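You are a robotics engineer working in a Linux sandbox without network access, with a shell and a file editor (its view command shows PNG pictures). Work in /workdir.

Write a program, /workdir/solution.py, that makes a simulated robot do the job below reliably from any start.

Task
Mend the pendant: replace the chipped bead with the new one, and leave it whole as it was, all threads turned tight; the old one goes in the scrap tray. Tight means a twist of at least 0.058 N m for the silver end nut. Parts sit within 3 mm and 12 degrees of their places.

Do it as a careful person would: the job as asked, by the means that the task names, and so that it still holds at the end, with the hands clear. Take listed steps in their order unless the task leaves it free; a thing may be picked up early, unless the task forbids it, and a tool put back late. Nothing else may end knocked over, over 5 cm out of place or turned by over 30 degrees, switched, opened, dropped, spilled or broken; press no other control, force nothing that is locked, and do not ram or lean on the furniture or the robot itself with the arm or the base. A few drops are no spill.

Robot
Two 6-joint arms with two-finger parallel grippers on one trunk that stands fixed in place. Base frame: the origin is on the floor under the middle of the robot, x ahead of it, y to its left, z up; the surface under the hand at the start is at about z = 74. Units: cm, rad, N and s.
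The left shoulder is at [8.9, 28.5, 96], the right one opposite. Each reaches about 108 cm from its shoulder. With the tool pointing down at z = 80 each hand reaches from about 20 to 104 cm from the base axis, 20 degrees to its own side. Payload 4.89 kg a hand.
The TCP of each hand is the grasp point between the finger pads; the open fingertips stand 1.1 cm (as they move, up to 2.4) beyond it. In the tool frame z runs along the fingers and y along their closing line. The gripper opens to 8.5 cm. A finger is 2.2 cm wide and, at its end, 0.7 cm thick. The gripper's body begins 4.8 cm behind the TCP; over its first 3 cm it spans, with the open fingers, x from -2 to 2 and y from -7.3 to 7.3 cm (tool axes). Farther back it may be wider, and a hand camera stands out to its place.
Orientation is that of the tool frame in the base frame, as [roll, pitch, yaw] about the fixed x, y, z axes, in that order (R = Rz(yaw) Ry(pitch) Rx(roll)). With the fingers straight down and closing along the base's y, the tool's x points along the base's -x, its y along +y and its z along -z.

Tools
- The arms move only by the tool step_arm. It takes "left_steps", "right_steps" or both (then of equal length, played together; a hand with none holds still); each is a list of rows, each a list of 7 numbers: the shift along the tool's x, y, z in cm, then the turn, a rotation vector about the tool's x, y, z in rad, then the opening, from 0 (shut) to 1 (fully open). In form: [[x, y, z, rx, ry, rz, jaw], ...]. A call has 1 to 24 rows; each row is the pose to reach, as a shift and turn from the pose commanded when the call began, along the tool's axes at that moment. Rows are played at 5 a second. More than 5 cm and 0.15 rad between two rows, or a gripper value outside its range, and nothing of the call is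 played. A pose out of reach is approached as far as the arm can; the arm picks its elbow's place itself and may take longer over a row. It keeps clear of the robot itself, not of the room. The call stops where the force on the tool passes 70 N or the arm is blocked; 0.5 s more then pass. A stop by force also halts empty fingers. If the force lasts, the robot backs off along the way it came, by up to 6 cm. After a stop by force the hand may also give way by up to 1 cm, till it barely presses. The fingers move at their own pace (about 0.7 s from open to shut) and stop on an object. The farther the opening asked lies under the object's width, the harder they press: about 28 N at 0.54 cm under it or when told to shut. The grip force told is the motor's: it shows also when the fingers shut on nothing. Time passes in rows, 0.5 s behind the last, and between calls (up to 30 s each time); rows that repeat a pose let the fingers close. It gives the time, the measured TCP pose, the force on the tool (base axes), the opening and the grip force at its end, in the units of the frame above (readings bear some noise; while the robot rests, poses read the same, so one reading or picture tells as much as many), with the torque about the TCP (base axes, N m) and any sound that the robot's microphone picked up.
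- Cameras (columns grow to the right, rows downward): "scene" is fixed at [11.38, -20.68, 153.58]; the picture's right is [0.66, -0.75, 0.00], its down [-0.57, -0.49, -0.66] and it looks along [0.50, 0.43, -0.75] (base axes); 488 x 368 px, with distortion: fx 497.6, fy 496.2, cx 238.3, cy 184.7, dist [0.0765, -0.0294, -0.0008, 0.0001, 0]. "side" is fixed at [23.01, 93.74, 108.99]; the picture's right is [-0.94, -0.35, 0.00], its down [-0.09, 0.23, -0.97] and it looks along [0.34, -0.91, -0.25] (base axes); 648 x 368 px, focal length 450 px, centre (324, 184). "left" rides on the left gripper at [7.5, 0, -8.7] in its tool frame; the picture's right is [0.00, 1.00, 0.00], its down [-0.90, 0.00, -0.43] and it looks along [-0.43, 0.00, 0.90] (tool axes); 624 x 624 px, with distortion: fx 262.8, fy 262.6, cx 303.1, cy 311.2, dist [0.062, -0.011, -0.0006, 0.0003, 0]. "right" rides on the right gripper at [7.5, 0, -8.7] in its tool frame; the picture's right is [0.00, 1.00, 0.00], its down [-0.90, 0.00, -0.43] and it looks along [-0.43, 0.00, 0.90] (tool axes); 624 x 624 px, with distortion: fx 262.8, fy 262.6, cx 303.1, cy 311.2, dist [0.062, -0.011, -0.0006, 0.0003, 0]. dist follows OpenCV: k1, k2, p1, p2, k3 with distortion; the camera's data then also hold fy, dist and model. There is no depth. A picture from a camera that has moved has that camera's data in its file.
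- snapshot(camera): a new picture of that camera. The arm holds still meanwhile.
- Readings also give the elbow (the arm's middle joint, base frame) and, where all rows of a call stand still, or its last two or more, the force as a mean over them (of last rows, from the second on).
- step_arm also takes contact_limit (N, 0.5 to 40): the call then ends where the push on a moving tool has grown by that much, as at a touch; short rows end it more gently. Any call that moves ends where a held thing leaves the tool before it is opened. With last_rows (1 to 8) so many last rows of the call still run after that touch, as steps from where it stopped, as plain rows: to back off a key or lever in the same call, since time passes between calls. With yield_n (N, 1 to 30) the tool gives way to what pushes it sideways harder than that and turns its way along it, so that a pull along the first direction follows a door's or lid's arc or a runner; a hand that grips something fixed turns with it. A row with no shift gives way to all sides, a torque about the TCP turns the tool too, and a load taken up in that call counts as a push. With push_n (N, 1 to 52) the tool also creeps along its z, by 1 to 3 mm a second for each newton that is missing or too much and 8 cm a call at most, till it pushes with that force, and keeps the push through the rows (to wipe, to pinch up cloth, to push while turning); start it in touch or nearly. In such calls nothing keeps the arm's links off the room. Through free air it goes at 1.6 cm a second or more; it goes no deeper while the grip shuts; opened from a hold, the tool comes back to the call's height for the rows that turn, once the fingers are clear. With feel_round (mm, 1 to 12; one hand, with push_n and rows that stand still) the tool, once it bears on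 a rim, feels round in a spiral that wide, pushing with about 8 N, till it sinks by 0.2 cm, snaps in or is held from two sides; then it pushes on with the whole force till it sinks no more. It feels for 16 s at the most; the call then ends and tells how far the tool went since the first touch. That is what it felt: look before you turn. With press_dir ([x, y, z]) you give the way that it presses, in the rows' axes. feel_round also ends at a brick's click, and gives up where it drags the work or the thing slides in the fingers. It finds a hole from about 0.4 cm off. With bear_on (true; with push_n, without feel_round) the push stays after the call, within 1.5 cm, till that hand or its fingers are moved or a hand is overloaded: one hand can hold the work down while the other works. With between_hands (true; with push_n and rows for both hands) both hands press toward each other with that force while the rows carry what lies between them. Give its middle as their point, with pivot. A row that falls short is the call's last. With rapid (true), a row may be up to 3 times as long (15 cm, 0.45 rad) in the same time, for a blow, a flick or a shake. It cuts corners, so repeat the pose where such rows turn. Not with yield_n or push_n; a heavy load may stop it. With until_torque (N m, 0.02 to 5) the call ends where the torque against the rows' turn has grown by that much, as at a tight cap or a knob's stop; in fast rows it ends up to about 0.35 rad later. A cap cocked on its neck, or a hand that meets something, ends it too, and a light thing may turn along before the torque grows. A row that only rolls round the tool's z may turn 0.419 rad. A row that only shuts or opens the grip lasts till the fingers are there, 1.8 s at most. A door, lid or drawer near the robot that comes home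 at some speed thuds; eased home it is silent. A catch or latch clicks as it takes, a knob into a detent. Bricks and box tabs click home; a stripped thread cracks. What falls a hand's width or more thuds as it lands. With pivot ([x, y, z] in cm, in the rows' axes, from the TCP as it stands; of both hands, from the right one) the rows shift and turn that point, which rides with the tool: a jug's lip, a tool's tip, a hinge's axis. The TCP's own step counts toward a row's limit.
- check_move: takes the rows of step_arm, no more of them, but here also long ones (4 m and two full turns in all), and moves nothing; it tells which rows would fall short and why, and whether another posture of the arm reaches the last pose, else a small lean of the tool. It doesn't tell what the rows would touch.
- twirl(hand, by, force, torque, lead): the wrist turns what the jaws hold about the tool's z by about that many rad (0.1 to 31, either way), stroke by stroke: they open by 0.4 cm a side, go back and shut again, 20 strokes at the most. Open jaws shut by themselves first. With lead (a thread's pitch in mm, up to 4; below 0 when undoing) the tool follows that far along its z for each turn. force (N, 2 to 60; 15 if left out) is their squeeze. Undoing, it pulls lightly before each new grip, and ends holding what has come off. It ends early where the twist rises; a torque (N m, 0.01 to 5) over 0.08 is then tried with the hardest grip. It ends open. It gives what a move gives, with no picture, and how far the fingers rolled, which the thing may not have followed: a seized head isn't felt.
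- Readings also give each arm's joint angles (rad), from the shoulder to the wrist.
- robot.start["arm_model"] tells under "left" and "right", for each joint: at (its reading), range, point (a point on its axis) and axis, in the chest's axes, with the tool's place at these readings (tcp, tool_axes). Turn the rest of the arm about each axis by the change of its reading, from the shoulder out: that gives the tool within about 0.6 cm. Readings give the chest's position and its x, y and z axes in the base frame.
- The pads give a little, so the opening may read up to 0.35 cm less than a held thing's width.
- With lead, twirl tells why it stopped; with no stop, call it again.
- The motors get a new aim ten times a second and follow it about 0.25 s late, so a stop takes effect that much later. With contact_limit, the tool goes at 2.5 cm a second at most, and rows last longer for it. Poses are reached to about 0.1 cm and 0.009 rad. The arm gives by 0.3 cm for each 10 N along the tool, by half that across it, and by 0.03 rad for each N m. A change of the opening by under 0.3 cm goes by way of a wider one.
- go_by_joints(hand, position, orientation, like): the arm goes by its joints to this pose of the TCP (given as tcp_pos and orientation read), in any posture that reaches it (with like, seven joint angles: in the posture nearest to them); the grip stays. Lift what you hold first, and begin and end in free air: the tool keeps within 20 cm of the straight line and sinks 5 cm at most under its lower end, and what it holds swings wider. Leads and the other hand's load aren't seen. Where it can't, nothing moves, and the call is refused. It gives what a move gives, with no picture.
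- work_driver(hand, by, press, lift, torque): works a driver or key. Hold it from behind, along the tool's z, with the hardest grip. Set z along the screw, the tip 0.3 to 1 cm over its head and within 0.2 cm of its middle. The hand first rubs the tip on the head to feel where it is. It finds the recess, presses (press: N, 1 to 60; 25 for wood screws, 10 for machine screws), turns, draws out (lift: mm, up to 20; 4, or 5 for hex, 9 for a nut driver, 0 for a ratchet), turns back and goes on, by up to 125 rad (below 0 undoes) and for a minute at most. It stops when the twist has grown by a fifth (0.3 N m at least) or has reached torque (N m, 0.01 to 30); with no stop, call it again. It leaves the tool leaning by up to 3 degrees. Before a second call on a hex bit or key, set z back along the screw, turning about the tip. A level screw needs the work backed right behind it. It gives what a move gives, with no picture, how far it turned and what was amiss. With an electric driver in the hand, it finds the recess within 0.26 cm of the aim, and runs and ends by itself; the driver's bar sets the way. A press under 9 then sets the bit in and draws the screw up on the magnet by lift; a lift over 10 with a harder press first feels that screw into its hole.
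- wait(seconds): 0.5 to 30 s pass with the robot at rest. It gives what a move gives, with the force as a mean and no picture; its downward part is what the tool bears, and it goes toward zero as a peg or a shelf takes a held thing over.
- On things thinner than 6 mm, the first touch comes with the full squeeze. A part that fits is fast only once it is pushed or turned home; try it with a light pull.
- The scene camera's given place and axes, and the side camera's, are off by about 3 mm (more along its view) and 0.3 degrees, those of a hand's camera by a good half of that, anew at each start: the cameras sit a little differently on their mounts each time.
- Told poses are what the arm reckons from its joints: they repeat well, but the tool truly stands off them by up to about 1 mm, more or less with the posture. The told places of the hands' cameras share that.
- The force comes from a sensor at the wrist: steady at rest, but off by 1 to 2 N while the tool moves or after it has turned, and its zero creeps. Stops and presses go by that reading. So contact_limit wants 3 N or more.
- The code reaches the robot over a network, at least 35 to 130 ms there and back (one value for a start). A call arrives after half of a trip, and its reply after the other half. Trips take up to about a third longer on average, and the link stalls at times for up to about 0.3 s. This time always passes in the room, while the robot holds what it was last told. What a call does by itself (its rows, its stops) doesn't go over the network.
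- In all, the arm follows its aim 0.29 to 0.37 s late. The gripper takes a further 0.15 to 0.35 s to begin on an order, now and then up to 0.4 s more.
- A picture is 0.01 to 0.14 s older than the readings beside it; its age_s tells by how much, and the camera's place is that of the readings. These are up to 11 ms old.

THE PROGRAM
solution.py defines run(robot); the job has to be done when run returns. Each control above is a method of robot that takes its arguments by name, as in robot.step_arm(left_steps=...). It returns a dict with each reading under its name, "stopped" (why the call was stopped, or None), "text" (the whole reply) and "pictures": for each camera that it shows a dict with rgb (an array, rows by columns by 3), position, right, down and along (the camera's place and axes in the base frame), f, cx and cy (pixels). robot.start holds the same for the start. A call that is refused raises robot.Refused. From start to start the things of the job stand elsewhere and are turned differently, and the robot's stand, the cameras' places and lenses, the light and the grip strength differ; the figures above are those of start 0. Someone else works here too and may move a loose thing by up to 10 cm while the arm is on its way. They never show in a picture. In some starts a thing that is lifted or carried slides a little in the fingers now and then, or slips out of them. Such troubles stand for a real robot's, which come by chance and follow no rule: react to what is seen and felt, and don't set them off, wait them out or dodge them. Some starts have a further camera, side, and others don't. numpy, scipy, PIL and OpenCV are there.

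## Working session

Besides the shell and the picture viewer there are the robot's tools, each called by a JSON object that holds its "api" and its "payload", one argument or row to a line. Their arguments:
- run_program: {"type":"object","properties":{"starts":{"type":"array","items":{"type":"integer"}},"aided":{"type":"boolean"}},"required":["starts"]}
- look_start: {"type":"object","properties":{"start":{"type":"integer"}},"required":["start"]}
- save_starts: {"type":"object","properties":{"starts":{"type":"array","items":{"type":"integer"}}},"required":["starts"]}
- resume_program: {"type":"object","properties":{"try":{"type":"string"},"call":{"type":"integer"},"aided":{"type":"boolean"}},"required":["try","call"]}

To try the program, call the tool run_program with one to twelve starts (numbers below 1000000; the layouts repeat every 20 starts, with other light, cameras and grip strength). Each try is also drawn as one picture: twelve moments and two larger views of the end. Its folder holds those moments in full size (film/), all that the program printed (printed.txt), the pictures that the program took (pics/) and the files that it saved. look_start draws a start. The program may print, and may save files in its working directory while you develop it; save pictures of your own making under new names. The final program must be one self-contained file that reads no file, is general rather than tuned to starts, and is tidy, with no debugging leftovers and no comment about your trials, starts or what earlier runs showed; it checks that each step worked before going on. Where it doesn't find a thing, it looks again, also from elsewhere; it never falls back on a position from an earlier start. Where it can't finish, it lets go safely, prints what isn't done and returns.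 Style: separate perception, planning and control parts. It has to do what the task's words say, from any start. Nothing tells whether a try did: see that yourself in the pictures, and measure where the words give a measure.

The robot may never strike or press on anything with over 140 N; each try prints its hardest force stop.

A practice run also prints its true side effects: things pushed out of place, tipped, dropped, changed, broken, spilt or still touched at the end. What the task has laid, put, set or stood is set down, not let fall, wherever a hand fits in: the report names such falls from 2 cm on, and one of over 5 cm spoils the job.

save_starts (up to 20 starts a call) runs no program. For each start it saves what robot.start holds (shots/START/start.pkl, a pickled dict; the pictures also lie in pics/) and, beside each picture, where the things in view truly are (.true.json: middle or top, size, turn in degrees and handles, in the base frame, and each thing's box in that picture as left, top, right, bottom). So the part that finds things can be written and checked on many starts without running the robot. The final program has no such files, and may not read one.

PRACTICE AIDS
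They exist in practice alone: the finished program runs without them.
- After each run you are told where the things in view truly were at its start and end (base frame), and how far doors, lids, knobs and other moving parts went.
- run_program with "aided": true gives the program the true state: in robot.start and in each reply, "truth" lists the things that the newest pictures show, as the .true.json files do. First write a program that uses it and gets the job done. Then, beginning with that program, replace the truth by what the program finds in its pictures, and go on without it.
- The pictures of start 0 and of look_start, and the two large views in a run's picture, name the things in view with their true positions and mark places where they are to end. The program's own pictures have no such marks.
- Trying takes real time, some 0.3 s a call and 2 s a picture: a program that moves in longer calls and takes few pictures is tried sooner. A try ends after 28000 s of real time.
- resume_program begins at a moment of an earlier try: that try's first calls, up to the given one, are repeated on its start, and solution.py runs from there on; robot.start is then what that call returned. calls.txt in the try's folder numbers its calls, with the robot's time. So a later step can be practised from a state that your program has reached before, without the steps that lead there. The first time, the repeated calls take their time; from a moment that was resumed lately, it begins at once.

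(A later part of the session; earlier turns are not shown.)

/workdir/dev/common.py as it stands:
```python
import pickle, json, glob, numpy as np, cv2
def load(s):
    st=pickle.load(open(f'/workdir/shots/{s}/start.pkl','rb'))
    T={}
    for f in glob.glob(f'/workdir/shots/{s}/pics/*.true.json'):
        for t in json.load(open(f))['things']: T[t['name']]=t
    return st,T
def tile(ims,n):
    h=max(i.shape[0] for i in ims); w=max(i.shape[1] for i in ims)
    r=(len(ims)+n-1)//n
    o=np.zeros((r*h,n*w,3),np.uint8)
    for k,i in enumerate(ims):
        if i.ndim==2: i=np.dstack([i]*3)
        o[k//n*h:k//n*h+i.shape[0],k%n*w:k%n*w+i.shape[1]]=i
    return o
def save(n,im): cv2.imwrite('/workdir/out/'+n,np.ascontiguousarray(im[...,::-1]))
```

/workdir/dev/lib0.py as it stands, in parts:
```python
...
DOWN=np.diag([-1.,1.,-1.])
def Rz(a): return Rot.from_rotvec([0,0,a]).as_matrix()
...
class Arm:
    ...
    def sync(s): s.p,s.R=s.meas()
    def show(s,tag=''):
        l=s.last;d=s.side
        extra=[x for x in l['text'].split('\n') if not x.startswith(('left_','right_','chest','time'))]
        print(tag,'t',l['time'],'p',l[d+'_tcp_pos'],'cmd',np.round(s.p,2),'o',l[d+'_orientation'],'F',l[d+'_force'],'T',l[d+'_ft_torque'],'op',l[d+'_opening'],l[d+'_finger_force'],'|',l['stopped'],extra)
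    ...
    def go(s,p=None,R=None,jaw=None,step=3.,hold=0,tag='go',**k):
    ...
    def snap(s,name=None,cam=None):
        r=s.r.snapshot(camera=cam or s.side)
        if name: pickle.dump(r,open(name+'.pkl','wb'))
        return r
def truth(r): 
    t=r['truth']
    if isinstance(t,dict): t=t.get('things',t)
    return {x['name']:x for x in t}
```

View /workdir/out/a.png

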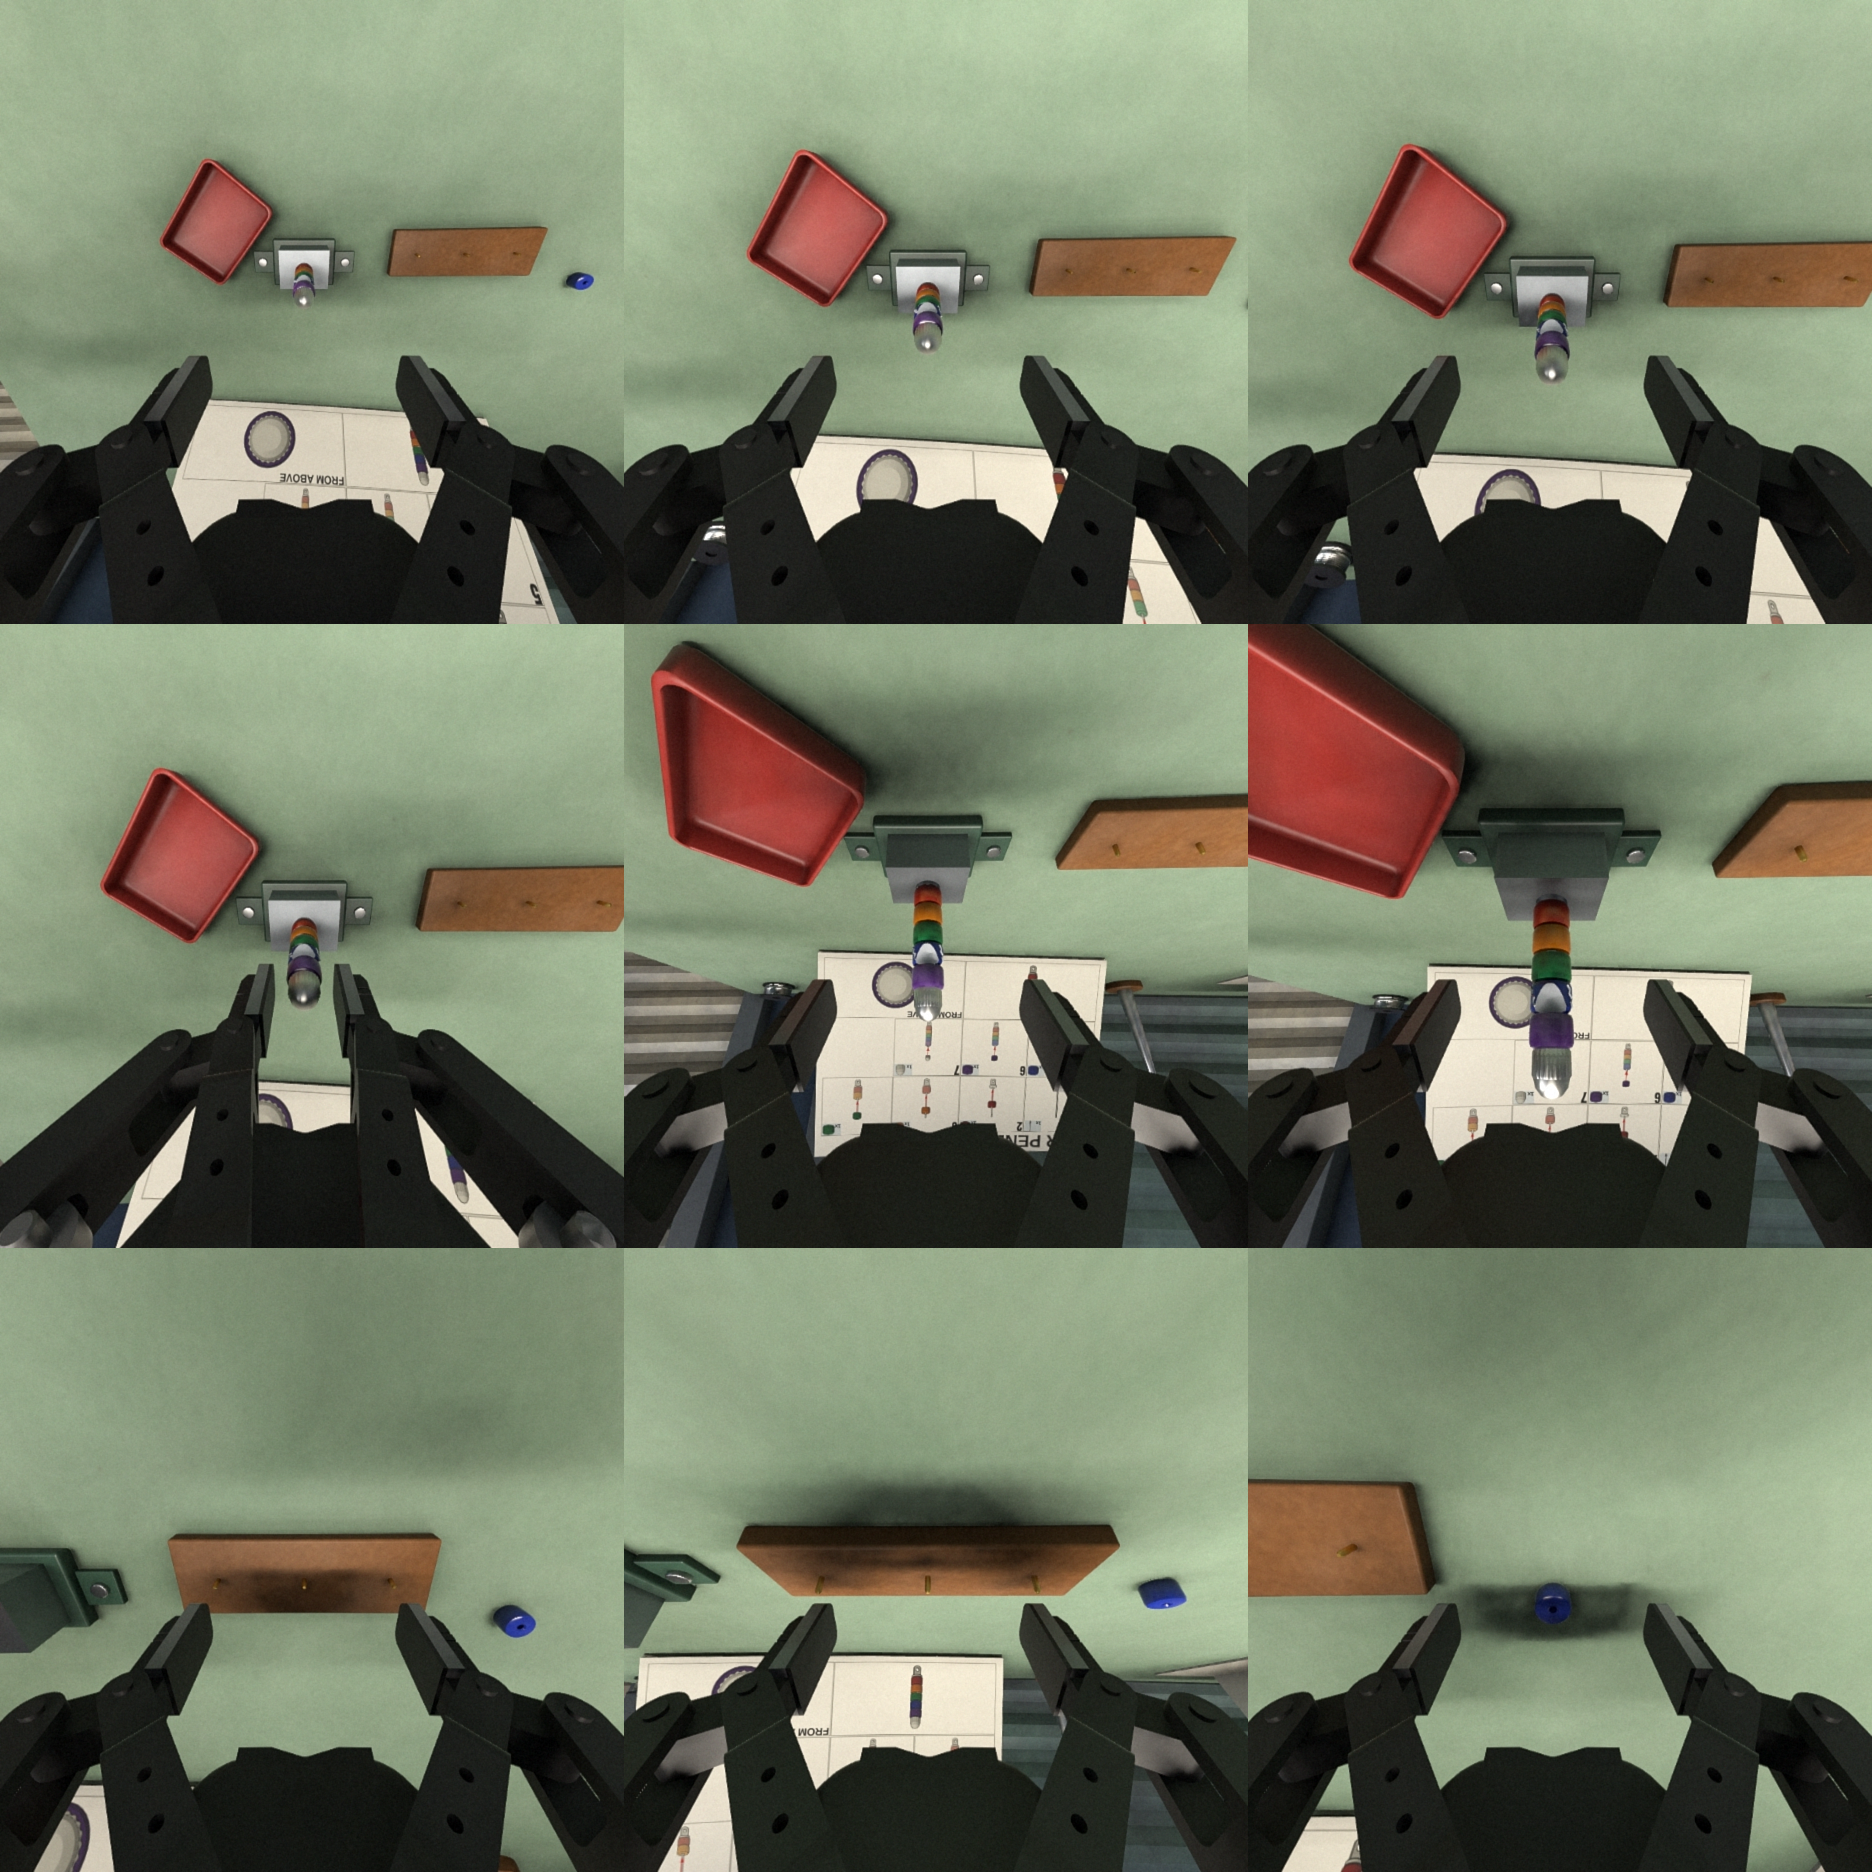

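View /workdir/out/b.png

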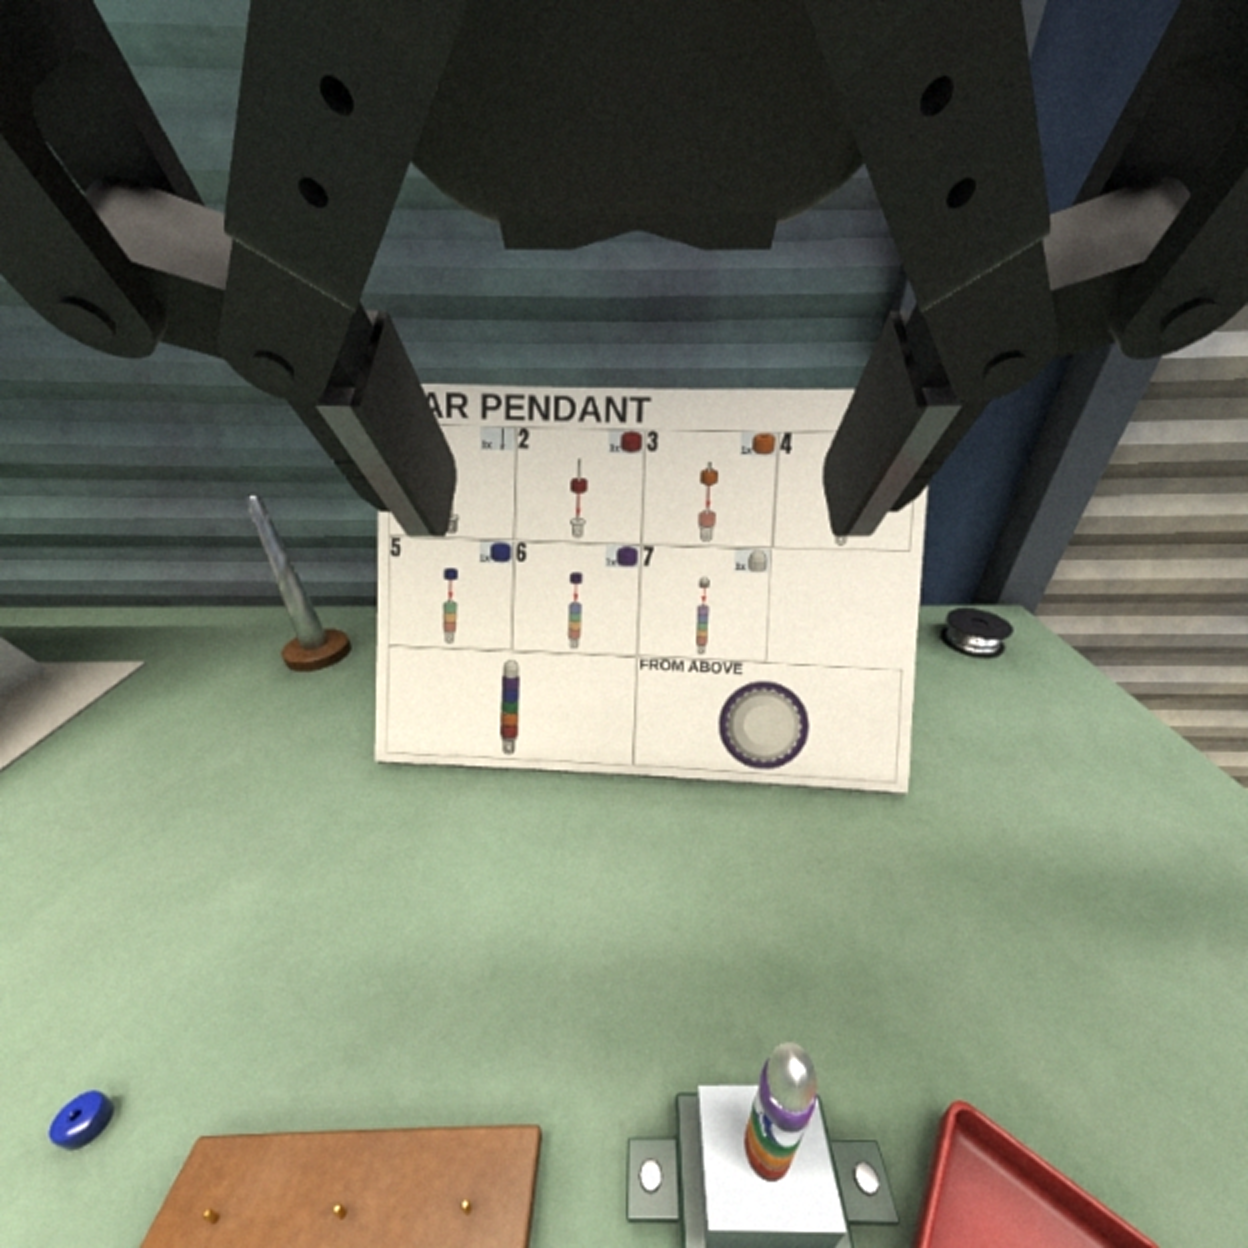

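```bash
cd /workdir; sed -i "s/('left_','right_','chest','time')/('left_','right_','chest','time','left joints','right joints')/" dev/lib0.py; cat dev/lib0.py > solution.py; cat >> solution.py <<'E'
def tr(L,name,*names):
    r=L.snap(name); T=truth(r)
    for n in names:
        t=T.get(n); print('   TRUE',n,t and (t['centre'],t['yaw'],t['tilt'],t['foot_top_z']))
def run(robot):
    L=Arm(robot,'left')
    L.go([44,24,85],DOWN,jaw=.21)
    L.go([44,24,77.5]); L.go([44,24,75.5],step=.1,contact_limit=3)
    L.go([44,24,92],jaw=.35)
    L.go([51,16,92],DOWN)
    L.go([51,16,86.9],DOWN,hold=2)
    L.go(jaw=0.12,hold=3); tr(L,'a','silver end nut')
    for i in range(3):
        L.last=robot.twirl(hand='left',by=-12,force=20,lead=-1.0); L.sync(); L.show('twirl'); tr(L,'b%d'%i,'silver end nut','purple bead')
        if L.last['left_finger_force']>3: break
    print(L.last['text'])
E
```

```text
(no output)
```

{"api": "run_program", "payload": {
  "starts": [0],
  "aided": true
}}

```text
start 0: the program ran to its end; ended at 203 s after 14 calls; force stops 0; side effects: none; picture: runs/003_start0/film.png
truly, at the start (base frame, cm): red bead middle [51.0, 16.0, 78.5], turned -90.0 degrees; orange bead middle [51.0, 16.0, 79.8], turned -90.0 degrees; green bead middle [51.0, 16.0, 81.1], turned -90.0 degrees; new bead middle [53.3, 46.3, 74.6], turned -14.0 degrees; purple bead middle [51.0, 16.0, 83.7], turned -90.0 degrees; silver end nut middle [51.0, 16.0, 85.2], turned -90.0 degrees; chipped bead middle [51.0, 16.0, 82.4], turned -90.0 degrees; barp scrap top [47.2, 7.1, 74.4], turned -38.0 degrees; bead board middle [50.0, 33.0, 75.0], turned -90.0 degrees; pendant bar middle [51.0, 16.0, 80.5], turned -90.0 degrees; leaflet middle [82.4, 20.9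, 87.3], turned -94.0 degrees; red carnelian stone middle [53.0, 67.0, 74.8], turned -90.0 degrees; scrap tray middle [47.2, 7.1, 75.1], turned -38.0 degrees; purple amethyst stone middle [45.0, 67.0, 74.7], turned -90.0 degrees; teal turquoise stone middle [59.0, 73.0, 74.7], turned -90.0 degrees
truly, at the end (base frame, cm): red bead middle [51.0, 16.0, 78.5], turned -88.0 degrees; orange bead middle [51.0, 16.0, 79.8], turned -88.0 degrees; green bead middle [51.0, 16.0, 81.1], turned -88.0 degrees; new bead middle [53.3, 46.3, 74.6], turned -14.0 degrees; purple bead middle [51.0, 16.0, 83.7], turned -88.0 degrees; silver end nut middle [51.0, 16.0, 85.5], turned 168.0 degrees; chipped bead middle [51.0, 16.0, 82.4], turned -88.0 degrees; barp scrap top [47.2, 7.1, 74.4], turned -38.0 degrees; scrap tray middle [47.2, 7.1, 75.1], turned -38.0 degrees; bead board middle [50.0, 33.0, 75.0], turned -90.0 degrees; leaflet middle [82.4, 20.9, 87.3], turned -94.0 degrees
l changed by as much as was asked; the commanded pose now lies on the row's line, as far along as the tool got"]
go t 9.3 p [43.91, 24.02, 92.05] cmd [44. 24. 92.] o [3.138, 0.0, -3.14] F [0.1, -0.6, -0.1] T [0.09, 0.01, -0.01] op 3.0 0.0 | None []
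go t 11.0 p [50.96, 15.98, 92.05] cmd [51. 16. 92.] o [3.14, 0.002, -3.14] F [-0.4, -0.2, 0.6] T [0.02, -0.05, 0.0] op 3.0 0.0 | None []
go t 12.6 p [50.9, 16.05, 86.98] cmd [51.  16.  86.9] o [-3.141, 0.004, -3.14] F [0.0, -0.2, 0.1] T [0.03, 0.0, 0.01] op 3.0 0.0 | None []
go t 15.2 p [50.89, 16.06, 86.98] cmd [51.  16.  86.9] o [-3.141, 0.004, -3.14] F [0.1, 0.1, 0.2] T [-0.02, 0.0, 0.0] op 1.48 16.5 | None []
   TRUE silver end nut ([51.0, 16.0, 85.2], -90.0, 0, [84.4, 86.1])
twirl t 83.0 p [50.94, 16.13, 87.16] cmd [50.94 16.13 87.16] o [-3.136, 0.003, 2.566] F [-0.5, -1.6, 0.4] T [0.24, -0.08, -0.02] op 2.28 0.0 | None ['fingers rolled: -12.008', 'strokes: 6']
   TRUE silver end nut ([51.0, 16.0, 85.3], -124.0, 0, [84.5, 86.2])
   TRUE purple bead ([51.0, 16.0, 83.7], -87.0, 0, [83.1, 84.4])
twirl t 139.3 p [50.98, 16.1, 87.34] cmd [50.98 16.1  87.34] o [3.138, -0.016, -1.151] F [1.3, 4.0, -1.0] T [-0.61, 0.2, 0.03] op 2.28 0.1 | None ['fingers rolled: -12.008', 'strokes: 5']
   TRUE silver end nut ([51.0, 16.0, 85.4], -158.0, 0, [84.6, 86.2])
   TRUE purple bead ([51.0, 16.0, 83.7], -88.0, 0, [83.1, 84.4])
twirl t 202.9 p [50.96, 16.04, 87.53] cmd [50.96 16.04 87.53] o [-3.136, -0.011, -1.718] F [0.9, 3.3, -0.6] T [-0.5, 0.14, 0.03] op 2.28 0.0 | None ['fingers rolled: -12.008', 'strokes: 5']
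   TRUE silver end nut ([51.0, 16.0, 85.5], 168.0, 0, [84.7, 86.3])
   TRUE purple bead ([51.0, 16.0, 83.7], -88.0, 0, [83.1, 84.4])
time: 202.9
left_tcp_pos: [50.96, 16.04, 87.53]
left_orientation: [-3.136, -0.011, -1.718]
left_force: [0.9, 3.3, -0.6]
left_mean force: [1.0, 3.28, -0.65]
left_ft_torque: [-0.5, 0.14, 0.03]
left_opening: 2.28
left_finger_force: 0.0
left_joint angles: [0.258, 0.244, 0.0, 2.039, 2.288, 1.562, 1.682]
left_elbow: [15.7, 38.69, 137.2]
right_tcp_pos: [55.27, -9.2, 110.69]
right_orientation: [-3.141, 0.0, 3.141]
right_force: [-0.1, 0.2, 0.6]
right_mean force: [-0.23, 0.29, 0.68]
right_ft_torque: [-0.02, 0.0, -0.01]
right_opening: 8.53
right_finger_force: 0.0
right_joint angles: [0.36, 0.202, 0.0, 1.438, 1.641, 1.571, 0.358]
right_elbow: [13.77, -38.29, 137.59]
chest position: [0.0, -0.01, 96.0]
chest axes: [[1.0, 0.0, 0.0], [0.0, 1.0, 0.0], [0.0, 0.0, 1.0]]
fingers rolled: -12.008
strokes: 5
```

```bash
cd /workdir; head -4 runs/003_start0/printed.txt; cat runs/003_start0/calls.txt; cat dev/lib0.py > solution.py; cat >> dev/lib0.py <<'E'
def tr(L,name,*names):
    r=L.snap(name); T=truth(r)
    for n in names:
        t=T.get(n); print('   TRUE',n,t and (t['centre'],t['yaw'],t['tilt'],t['foot_top_z']))
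E
cat dev/lib0.py > solution.py; cat >> solution.py <<'E'
def run(robot):
    L=Arm(robot,'left')
    L.go([51,16,87.2],DOWN)
    for i in range(6):
        L.last=robot.twirl(hand='left',by=-12,force=20,lead=-0.5); L.sync(); L.show('twirl'); tr(L,'b%d'%i,'silver end nut','purple bead')
        if L.last['left_finger_force']>3: break
    print(L.last['text'])
E
```

```text
go t 2.5 p [44.02, 23.99, 84.96] cmd [44. 24. 85.] o [3.136, -0.002, -3.14] F [-0.1, 0.4, 0.8] T [-0.06, -0.02, 0.01] op 1.81 0.0 | None []
go t 3.9 p [43.96, 24.02, 77.49] cmd [44.  24.  77.5] o [3.138, -0.002, -3.141] F [-0.2, -0.1, 1.1] T [0.01, -0.04, 0.0] op 1.81 0.1 | None []
go t 7.3 p [44.0, 24.01, 76.41] cmd [44.  24.  75.5] o [3.138, -0.002, -3.14] F [0.8, 0.1, 0.4] T [-0.01, 0.08, 0.01] op 1.81 0.1 | stopped in row 14 (left hand): the force on the tool changed by as much as was asked; the commanded pose now lies on the row's line, as far along as the tool got ["stopped in row 14 (left hand): the force on the tool changed by as much as was asked; the commanded pose now lies on the row's line, as far along as the tool got"]
go t 9.3 p [43.91, 24.02, 92.05] cmd [44. 24. 92.] o [3.138, 0.0, -3.14] F [0.1, -0.6, -0.1] T [0.09, 0.01, -0.01] op 3.0 0.0 | None []
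1 2.5 s step_arm
2 3.9 s step_arm
3 7.3 s step_arm
4 9.3 s step_arm
5 11.0 s step_arm
6 12.6 s step_arm
7 15.2 s step_arm
8 15.3 s snapshot
9 83.0 s twirl
10 83.1 s snapshot
11 139.3 s twirl
12 139.4 s snapshot
13 202.9 s twirl
14 203.1 s snapshot
```

{"api": "resume_program", "payload": {
  "try": "003_start0",
  "call": 13,
  "aided": true
}}

```text
start 0: the program ran to its end; ended at 215 s after 3 calls; force stops 0; side effects: barp end is still touched; picture: runs/004_start0/film.png
truly, at the start (base frame, cm): red bead middle [51.0, 16.0, 78.5], turned -90.0 degrees; orange bead middle [51.0, 16.0, 79.8], turned -90.0 degrees; green bead middle [51.0, 16.0, 81.1], turned -90.0 degrees; new bead middle [53.3, 46.3, 74.6], turned -14.0 degrees; purple bead middle [51.0, 16.0, 83.7], turned -90.0 degrees; silver end nut middle [51.0, 16.0, 85.2], turned -90.0 degrees; chipped bead middle [51.0, 16.0, 82.4], turned -90.0 degrees; barp scrap top [47.2, 7.1, 74.4], turned -38.0 degrees; bead board middle [50.0, 33.0, 75.0], turned -90.0 degrees; pendant bar middle [51.0, 16.0, 80.5], turned -90.0 degrees; leaflet middle [82.4, 20.9, 87.3], turned -94.0 degrees; red carnelian stone middle [53.0, 67.0, 74.8], turned -90.0 degrees; scrap tray middle [47.2, 7.1, 75.1], turned -38.0 degrees; purple amethyst stone middle [45.0, 67.0, 74.7], turned -90.0 degrees; teal turquoise stone middle [59.0, 73.0, 74.7], turned -90.0 degrees
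truly, at the end (base frame, cm): red bead middle [51.0, 16.0, 78.5], turned -88.0 degrees; orange bead middle [51.0, 16.0, 79.8], turned -88.0 degrees; green bead middle [51.0, 16.0, 81.1], turned -88.0 degrees; new bead middle [53.3, 46.3, 74.6], turned -14.0 degrees; purple bead middle [51.0, 16.0, 83.7], turned -88.0 degrees; silver end nut middle [51.0, 16.0, 86.0], turned -52.0 degrees; chipped bead middle [51.0, 16.0, 82.4], turned -88.0 degrees; barp scrap top [47.2, 7.1, 74.4], turned -38.0 degrees; pendant bar middle [51.0, 16.0, 80.5], turned -88.0 degrees; scrap tray middle [47.2, 7.1, 75.1], turned -38.0 degrees; bead board middle [50.0, 33.0, 75.0], turned -90.0 degrees; leaflet middle [82.4, 20.9, 87.3], turned -94.0 degrees
go t 206.2 p [51.0, 16.05, 87.18] cmd [51.  16.  87.2] o [-3.138, 0.002, -3.141] F [0.1, 0.2, -0.1] T [-0.03, 0.01, 0.0] op 2.28 0.0 | None []
twirl t 215.1 p [50.97, 16.01, 87.7] cmd [50.97 16.01 87.7 ] o [-3.138, -0.002, -0.704] F [0.9, 4.6, -2.2] T [-0.69, 0.16, 0.03] op 1.48 27.5 | it has come off its thread and is still held ['fingers rolled: -2.443', 'strokes: 2', 'stopped: it has come off its thread and is still held']
   TRUE silver end nut ([51.0, 16.0, 86.0], -52.0, 0, [85.2, 86.9])
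   TRUE purple bead ([51.0, 16.0, 83.7], -88.0, 0, [83.1, 84.4])
time: 215.1
left_tcp_pos: [50.97, 16.01, 87.7]
left_orientation: [-3.138, -0.002, -0.704]
left_force: [0.9, 4.6, -2.2]
left_ft_torque: [-0.69, 0.16, 0.03]
left_opening: 1.48
left_finger_force: 27.5
left_joint angles: [0.264, 0.243, 0.0, 2.032, 2.278, 1.573, 2.702]
left_elbow: [15.69, 38.7, 137.3]
right_tcp_pos: [55.28, -9.2, 110.69]
right_orientation: [-3.141, 0.0, -3.14]
right_force: [-0.2, 0.1, 0.7]
right_ft_torque: [-0.02, -0.01, -0.01]
right_opening: 8.53
right_finger_force: 0.0
right_joint angles: [0.36, 0.202, 0.0, 1.438, 1.641, 1.571, 0.358]
right_elbow: [13.77, -38.29, 137.59]
chest position: [0.0, -0.01, 96.0]
chest axes: [[1.0, 0.0, 0.0], [0.0, 1.0, 0.0], [0.0, 0.0, 1.0]]
fingers rolled: -2.443
strokes: 2
stopped: it has come off its thread and is still held
```

```bash
cd /workdir; ls -la --time-style=full-iso runs/*/printed.txt runs/*/solution.py runs/*/*.pkl dev/* solution.py | awk '{print $7,$9}'; ls -ld --time-style=full-iso runs/* shots; cat runs/004_start0/calls.txt
cat dev/lib0.py > solution.py; cat >> solution.py <<'E'
import time
def run(robot):
    t0=time.time()
    L=Arm(robot,'left'); L.jaw=0.08
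    N='silver end nut'
    L.go(L.p+[0,0,2]); L.go([51,16,90],DOWN); tr(L,'a',N)
    print('real',time.time()-t0)
    L.go([50,28.5,90]); L.go([50,28.5,79.5]); tr(L,'b',N)
    L.go([50,28.5,77.4],step=.2,contact_limit=4,hold=2); tr(L,'c',N)
    L.go(jaw=.35); L.go([50,28.5,84]); tr(L,'d',N)
    print('real',time.time()-t0)
    L.go([50,28.5,90]); L.go([51,16,90]); tr(L,'e','purple bead')
    L.go([51,16,85.6]); L.go(jaw=.16); tr(L,'f','purple bead')
    L.go([51,16,88.5],step=.5); tr(L,'g','purple bead')
    L.go([50,37.5,88.5]); L.go([50,37.5,79.5]); 
    L.go([50,37.5,77.4],step=.2,contact_limit=4,hold=2); tr(L,'h','purple bead')
    L.go(jaw=.35); L.go([50,37.5,84]); tr(L,'i','purple bead',N)
    print('real',time.time()-t0)
    L.go([50,37.5,90]); L.go([51,16,90]); tr(L,'j','chipped bead')
    L.go([51,16,84.3]); L.go(jaw=.16); tr(L,'k','chipped bead')
    L.go([51,16,88.5],step=.5); tr(L,'l','chipped bead')
    L.go([47.2,7.1,88.5]); L.go([47.2,7.1,88.5],Rz(.9)@DOWN); L.go([47.2,7.1,78]); L.go([47.2,7.1,76.5],step=.2,contact_limit=4)
    L.go(jaw=.35); L.go([47.2,7.1,90]); tr(L,'m','chipped bead')
    L.go([51,16,89],DOWN); tr(L,'n','chipped bead')
    print('real',time.time()-t0)
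E
```

```text
00:21:55.437973693 dev/common.py
00:37:07.717295242 dev/lib0.py
00:21:55.440640471 dev/t1.py
00:22:05.298900764 dev/t2.py
00:25:43.937325950 dev/t3.py
00:23:06.172225512 runs/002_start0/a.pkl
00:23:08.185721173 runs/002_start0/b.pkl
00:23:10.240440057 runs/002_start0/c.pkl
00:23:13.545005488 runs/002_start0/d.pkl
00:23:18.365843935 runs/002_start0/e.pkl
00:23:20.440248309 runs/002_start0/f.pkl
00:23:26.677624826 runs/002_start0/g.pkl
00:23:29.445331990 runs/002_start0/h.pkl
00:23:34.540527794 runs/002_start0/i.pkl
00:23:36.687274778 runs/002_start0/j.pkl
00:23:03.533536914 runs/002_start0/leaf.pkl
00:23:38.141687186 runs/002_start0/printed.txt
00:22:59.824964268 runs/002_start0/solution.py
00:26:56.453687373 runs/003_start0/a.pkl
00:28:47.868602694 runs/003_start0/b0.pkl
00:31:14.656892875 runs/003_start0/b1.pkl
00:33:33.481792432 runs/003_start0/b2.pkl
00:33:33.481792432 runs/003_start0/printed.txt
00:26:38.963106131 runs/003_start0/solution.py
00:45:40.130497531 runs/004_start0/b0.pkl
00:45:40.130497531 runs/004_start0/printed.txt
00:37:52.122502574 runs/004_start0/solution.py
00:37:07.725295242 solution.py
drwxr-xr-x  4 agent agent 4096 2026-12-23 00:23:44.937331294 +0000 runs/002_start0
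drwxr-xr-x  4 agent agent 4096 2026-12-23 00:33:45.989304302 +0000 runs/003_start0
drwxr-xr-x  4 agent agent 4096 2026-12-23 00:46:10.033270888 +0000 runs/004_start0
drwxr-xr-x 22 agent agent 4096 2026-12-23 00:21:41.057336858 +0000 shots
1 2.5 s step_arm
2 3.9 s step_arm
3 7.3 s step_arm
4 9.3 s step_arm
5 11.0 s step_arm
6 12.6 s step_arm
7 15.2 s step_arm
8 15.3 s snapshot
9 83.0 s twirl
10 83.1 s snapshot
11 139.3 s twirl
12 139.4 s snapshot
13 202.9 s twirl
14 206.2 s step_arm
15 215.1 s twirl
16 215.3 s snapshot
```

{"api": "resume_program", "payload": {
  "try": "004_start0",
  "call": 15,
  "aided": true
}}

```text
start 0: the program ran to its end; ended at 270 s after 43 calls; force stops 0; side effects: none; picture: runs/005_start0/film.png
truly, at the start (base frame, cm): red bead middle [51.0, 16.0, 78.5], turned -90.0 degrees; orange bead middle [51.0, 16.0, 79.8], turned -90.0 degrees; green bead middle [51.0, 16.0, 81.1], turned -90.0 degrees; new bead middle [53.3, 46.3, 74.6], turned -14.0 degrees; purple bead middle [51.0, 16.0, 83.7], turned -90.0 degrees; silver end nut middle [51.0, 16.0, 85.2], turned -90.0 degrees; chipped bead middle [51.0, 16.0, 82.4], turned -90.0 degrees; barp scrap top [47.2, 7.1, 74.4], turned -38.0 degrees; bead board middle [50.0, 33.0, 75.0], turned -90.0 degrees; pendant bar middle [51.0, 16.0, 80.5], turned -90.0 degrees; leaflet middle [82.4, 20.9, 87.3], turned -94.0 degrees; red carnelian stone middle [53.0, 67.0, 74.8], turned -90.0 degrees; scrap tray middle [47.2, 7.1, 75.1], turned -38.0 degrees; purple amethyst stone middle [45.0, 67.0, 74.7], turned -90.0 degrees; teal turquoise stone middle [59.0, 73.0, 74.7], turned -90.0 degrees
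truly, at the end (base frame, cm): red bead middle [51.0, 16.0, 78.5], turned -88.0 degrees; orange bead middle [51.0, 16.0, 79.8], turned -88.0 degrees; green bead middle [51.0, 16.0, 81.1], turned -88.0 degrees; new bead middle [53.3, 46.3, 74.6], turned -14.0 degrees; purple bead middle [50.2, 37.2, 76.2], turned -95.0 degrees; silver end nut middle [50.2, 29.6, 75.9], turned 177.0 degrees; chipped bead middle [47.1, 7.2, 75.0], turned -37.0 degrees; barp scrap top [47.2, 7.1, 74.4], turned -38.0 degrees; pendant bar middle [51.0, 16.0, 80.5], turned -88.0 degrees; scrap tray middle [47.2, 7.1, 75.1], turned -38.0 degrees; bead board middle [50.0, 33.0, 75.0], turned -90.0 degrees; leaflet middle [82.4, 20.9, 87.3], turned -94.0 degrees
.0, 77.5])
   TRUE silver end nut ([50.2, 29.6, 75.9], 177.0, 90, [75.2, 76.6])
real 48.3798406124115
go t 247.7 p [49.94, 37.55, 90.02] cmd [50.  37.5 90. ] o [-3.141, 0.002, -3.138] F [0.7, 0.7, -0.8] T [-0.12, 0.1, -0.01] op 3.0 0.1 | None []
go t 250.1 p [50.9, 16.05, 90.03] cmd [51. 16. 90.] o [3.138, 0.002, -3.138] F [-0.5, 0.7, -0.6] T [-0.11, -0.05, -0.01] op 3.0 0.2 | None []
   TRUE chipped bead ([51.0, 16.0, 82.4], -88.0, 0, [81.8, 83.1])
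go t 251.4 p [50.93, 16.03, 84.3] cmd [51.  16.  84.3] o [-3.142, 0.0, -3.138] F [-0.6, 0.7, -0.1] T [-0.12, -0.07, 0.01] op 3.0 0.0 | None []
go t 253.4 p [50.91, 16.06, 84.29] cmd [51.  16.  84.3] o [-3.142, 0.002, -3.138] F [-0.5, 0.6, -0.6] T [-0.11, -0.06, 0.0] op 1.81 16.4 | None []
   TRUE chipped bead ([51.0, 16.0, 82.5], -88.0, 0, [81.8, 83.1])
go t 256.1 p [50.88, 16.04, 88.45] cmd [51.  16.  88.5] o [-3.142, 0.002, -3.138] F [-0.7, 0.7, -1.0] T [-0.11, -0.09, -0.02] op 1.81 16.3 | None []
   TRUE chipped bead ([51.0, 16.0, 86.6], -88.0, 0, [86.0, 87.3])
go t 257.9 p [47.11, 7.12, 88.47] cmd [47.2  7.1 88.5] o [-3.142, 0.002, -3.138] F [-0.2, 0.7, 0.0] T [-0.12, 0.0, 0.0] op 1.81 16.5 | None []
go t 260.2 p [47.12, 7.13, 88.47] cmd [47.2  7.1 88.5] o [-3.141, 0.002, -2.245] F [0.2, 2.5, -1.3] T [-0.37, 0.06, 0.02] op 1.81 15.7 | None []
go t 261.8 p [47.1, 7.19, 78.0] cmd [47.2  7.1 78. ] o [3.141, 0.002, -2.246] F [0.1, 2.8, -0.3] T [-0.43, 0.04, 0.02] op 1.81 15.7 | None []
go t 264.2 p [47.08, 7.12, 76.89] cmd [47.2  7.1 76.5] o [3.141, 0.002, -2.246] F [0.1, 0.4, -0.4] T [-0.06, 0.01, 0.0] op 1.81 16.5 | stopped in row 8 (left hand): the force on the tool changed by as much as was asked; the commanded pose now lies on the row's line, as far along as the tool got ["stopped in row 8 (left hand): the force on the tool changed by as much as was asked; the commanded pose now lies on the row's line, as far along as the tool got"]
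go t 265.5 p [47.09, 7.12, 76.9] cmd [47.08  7.12 76.89] o [3.141, 0.002, -2.246] F [0.2, 0.2, -0.5] T [-0.02, 0.03, -0.01] op 3.0 0.1 | None []
go t 267.3 p [47.2, 7.17, 89.96] cmd [47.2  7.1 90. ] o [3.141, 0.002, -2.246] F [-0.3, 0.4, -1.1] T [-0.04, -0.05, -0.01] op 3.0 0.0 | None []
   TRUE chipped bead ([47.1, 7.2, 75.0], -37.0, 0, [74.4, 75.7])
go t 269.8 p [51.02, 16.02, 88.91] cmd [51. 16. 89.] o [-3.138, 0.002, -3.14] F [-0.2, -2.5, 0.2] T [0.39, -0.05, -0.03] op 3.0 0.0 | None []
   TRUE chipped bead ([47.1, 7.2, 75.0], -37.0, 0, [74.4, 75.7])
real 78.19392275810242
```

```bash
cd /workdir; cut -c1-230 runs/005_start0/printed.txt
```

```text
go t 216.1 p [50.96, 16.01, 89.7] cmd [50.99 15.99 89.74] o [-3.138, -0.002, -0.703] F [0.8, 4.5, -1.6] T [-0.69, 0.14, 0.02] op 1.48 27.6 | None []
go t 221.1 p [51.01, 16.04, 89.95] cmd [51. 16. 90.] o [-3.137, 0.0, -3.138] F [0.0, -0.3, -1.1] T [0.04, 0.01, 0.0] op 1.48 27.5 | None []
   TRUE silver end nut ([51.0, 16.0, 88.3], 169.0, 0, [87.4, 89.1])
real 8.401379108428955
go t 223.0 p [49.93, 28.56, 89.94] cmd [50.  28.5 90. ] o [-3.137, 0.0, -3.136] F [0.2, -0.5, -0.4] T [0.07, 0.04, 0.01] op 1.48 28.0 | None []
go t 224.6 p [49.93, 28.53, 79.49] cmd [50.  28.5 79.5] o [-3.142, 0.002, -3.138] F [-0.1, -0.2, 0.1] T [0.03, -0.02, 0.01] op 1.48 28.0 | None []
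   TRUE silver end nut ([49.9, 28.5, 77.8], 169.0, 0, [76.9, 78.6])
go t 226.8 p [49.97, 28.49, 78.58] cmd [50.  28.5 77.4] o [-3.142, 0.002, -3.138] F [0.3, 0.5, 0.1] T [-0.07, 0.0, 0.01] op 1.48 27.9 | stopped in row 7 (left hand): the force on the tool changed by as much as was asked; the comma
   TRUE silver end nut ([50.0, 28.5, 76.9], 169.0, 0, [76.0, 77.7])
go t 228.4 p [49.96, 28.49, 78.58] cmd [49.97 28.49 78.58] o [-3.142, 0.002, -3.138] F [0.3, 0.2, -0.1] T [-0.02, 0.04, 0.0] op 3.0 0.1 | None []
go t 229.5 p [49.96, 28.56, 84.0] cmd [50.  28.5 84. ] o [-3.142, 0.002, -3.136] F [0.7, -0.1, 0.0] T [0.01, 0.09, 0.0] op 3.0 0.1 | None []
   TRUE silver end nut ([50.2, 29.6, 75.9], 177.0, 90, [75.2, 76.6])
real 21.48885941505432
go t 230.8 p [49.95, 28.54, 89.98] cmd [50.  28.5 90. ] o [-3.142, 0.002, -3.138] F [0.6, -0.6, -0.1] T [0.06, 0.08, 0.0] op 3.0 0.2 | None []
go t 232.6 p [50.93, 16.06, 90.02] cmd [51. 16. 90.] o [3.138, 0.001, -3.138] F [0.7, 0.0, 0.0] T [-0.01, 0.08, 0.0] op 3.0 0.1 | None []
   TRUE purple bead ([51.0, 16.0, 83.7], -88.0, 0, [83.1, 84.4])
go t 233.9 p [50.99, 16.05, 85.6] cmd [51.  16.  85.6] o [-3.141, 0.002, -3.138] F [0.2, -0.4, 0.2] T [0.04, 0.02, 0.0] op 3.0 0.1 | None []
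go t 235.5 p [50.99, 16.04, 85.61] cmd [51.  16.  85.6] o [-3.141, 0.002, -3.138] F [0.2, -0.5, 0.3] T [0.06, 0.03, 0.0] op 1.81 18.8 | None []
   TRUE purple bead ([51.0, 16.0, 83.8], -88.0, 0, [83.1, 84.4])
go t 237.7 p [50.96, 16.04, 88.52] cmd [51.  16.  88.5] o [-3.141, 0.002, -3.138] F [0.0, -0.5, -0.4] T [0.06, 0.0, -0.01] op 1.81 19.0 | None []
   TRUE purple bead ([51.0, 16.0, 86.7], -88.0, 0, [86.0, 87.3])
go t 240.2 p [50.01, 37.53, 88.44] cmd [50.  37.5 88.5] o [-3.141, 0.002, -3.138] F [0.2, -0.2, 0.0] T [0.03, 0.0, -0.02] op 1.81 18.4 | None []
go t 241.6 p [50.04, 37.49, 79.49] cmd [50.  37.5 79.5] o [-3.141, 0.002, -3.138] F [0.9, -0.3, 0.4] T [0.03, 0.12, -0.01] op 1.81 18.2 | None []
go t 243.7 p [50.05, 37.5, 78.56] cmd [50.  37.5 77.4] o [-3.141, 0.002, -3.138] F [-0.7, 0.5, 0.7] T [-0.07, -0.1, 0.0] op 1.81 18.7 | stopped in row 7 (left hand): the force on the tool changed by as much as was asked; the comma
   TRUE purple bead ([50.1, 37.5, 76.7], -88.0, 0, [76.0, 77.4])
go t 245.2 p [50.05, 37.5, 78.56] cmd [50.05 37.5  78.56] o [-3.141, 0.002, -3.138] F [-0.9, 0.4, 0.3] T [-0.06, -0.11, 0.0] op 3.0 0.1 | None []
go t 246.4 p [49.98, 37.58, 84.01] cmd [50.  37.5 84. ] o [-3.141, 0.003, -3.138] F [-0.9, 0.2, -0.9] T [-0.04, -0.13, -0.01] op 3.0 0.0 | None []
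   TRUE purple bead ([50.2, 37.2, 76.2], -95.0, 40, [75.0, 77.5])
   TRUE silver end nut ([50.2, 29.6, 75.9], 177.0, 90, [75.2, 76.6])
real 48.3798406124115
go t 247.7 p [49.94, 37.55, 90.02] cmd [50.  37.5 90. ] o [-3.141, 0.002, -3.138] F [0.7, 0.7, -0.8] T [-0.12, 0.1, -0.01] op 3.0 0.1 | None []
go t 250.1 p [50.9, 16.05, 90.03] cmd [51. 16. 90.] o [3.138, 0.002, -3.138] F [-0.5, 0.7, -0.6] T [-0.11, -0.05, -0.01] op 3.0 0.2 | None []
   TRUE chipped bead ([51.0, 16.0, 82.4], -88.0, 0, [81.8, 83.1])
go t 251.4 p [50.93, 16.03, 84.3] cmd [51.  16.  84.3] o [-3.142, 0.0, -3.138] F [-0.6, 0.7, -0.1] T [-0.12, -0.07, 0.01] op 3.0 0.0 | None []
go t 253.4 p [50.91, 16.06, 84.29] cmd [51.  16.  84.3] o [-3.142, 0.002, -3.138] F [-0.5, 0.6, -0.6] T [-0.11, -0.06, 0.0] op 1.81 16.4 | None []
   TRUE chipped bead ([51.0, 16.0, 82.5], -88.0, 0, [81.8, 83.1])
go t 256.1 p [50.88, 16.04, 88.45] cmd [51.  16.  88.5] o [-3.142, 0.002, -3.138] F [-0.7, 0.7, -1.0] T [-0.11, -0.09, -0.02] op 1.81 16.3 | None []
   TRUE chipped bead ([51.0, 16.0, 86.6], -88.0, 0, [86.0, 87.3])
go t 257.9 p [47.11, 7.12, 88.47] cmd [47.2  7.1 88.5] o [-3.142, 0.002, -3.138] F [-0.2, 0.7, 0.0] T [-0.12, 0.0, 0.0] op 1.81 16.5 | None []
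go t 260.2 p [47.12, 7.13, 88.47] cmd [47.2  7.1 88.5] o [-3.141, 0.002, -2.245] F [0.2, 2.5, -1.3] T [-0.37, 0.06, 0.02] op 1.81 15.7 | None []
go t 261.8 p [47.1, 7.19, 78.0] cmd [47.2  7.1 78. ] o [3.141, 0.002, -2.246] F [0.1, 2.8, -0.3] T [-0.43, 0.04, 0.02] op 1.81 15.7 | None []
go t 264.2 p [47.08, 7.12, 76.89] cmd [47.2  7.1 76.5] o [3.141, 0.002, -2.246] F [0.1, 0.4, -0.4] T [-0.06, 0.01, 0.0] op 1.81 16.5 | stopped in row 8 (left hand): the force on the tool changed by as much as was asked; the comman
go t 265.5 p [47.09, 7.12, 76.9] cmd [47.08  7.12 76.89] o [3.141, 0.002, -2.246] F [0.2, 0.2, -0.5] T [-0.02, 0.03, -0.01] op 3.0 0.1 | None []
go t 267.3 p [47.2, 7.17, 89.96] cmd [47.2  7.1 90. ] o [3.141, 0.002, -2.246] F [-0.3, 0.4, -1.1] T [-0.04, -0.05, -0.01] op 3.0 0.0 | None []
   TRUE chipped bead ([47.1, 7.2, 75.0], -37.0, 0, [74.4, 75.7])
go t 269.8 p [51.02, 16.02, 88.91] cmd [51. 16. 89.] o [-3.138, 0.002, -3.14] F [-0.2, -2.5, 0.2] T [0.39, -0.05, -0.03] op 3.0 0.0 | None []
   TRUE chipped bead ([47.1, 7.2, 75.0], -37.0, 0, [74.4, 75.7])
real 78.19392275810242
```

```bash
cd /workdir/dev; cat > t3.py <<'E'
from common import *
import sys
run,names=sys.argv[1],sys.argv[2].split(',')
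x0,y0,x1,y1,z,n=map(int,sys.argv[3:9])
def g(n):
    p=pickle.load(open(glob.glob(f'/workdir/runs/{run}*/{n}.pkl')[0],'rb'))['pictures']
    return list(p.values())[0]['rgb']
save('a.png',tile([cv2.resize(g(k)[y0:y1,x0:x1],None,fx=z,fy=z,interpolation=cv2.INTER_CUBIC) for k in names],n))
E
python3 t3.py 005 a,b,c,d,e,f,g,i,j,k,l,n 245 265 365 415 4 4
```

```text
(no output)
```

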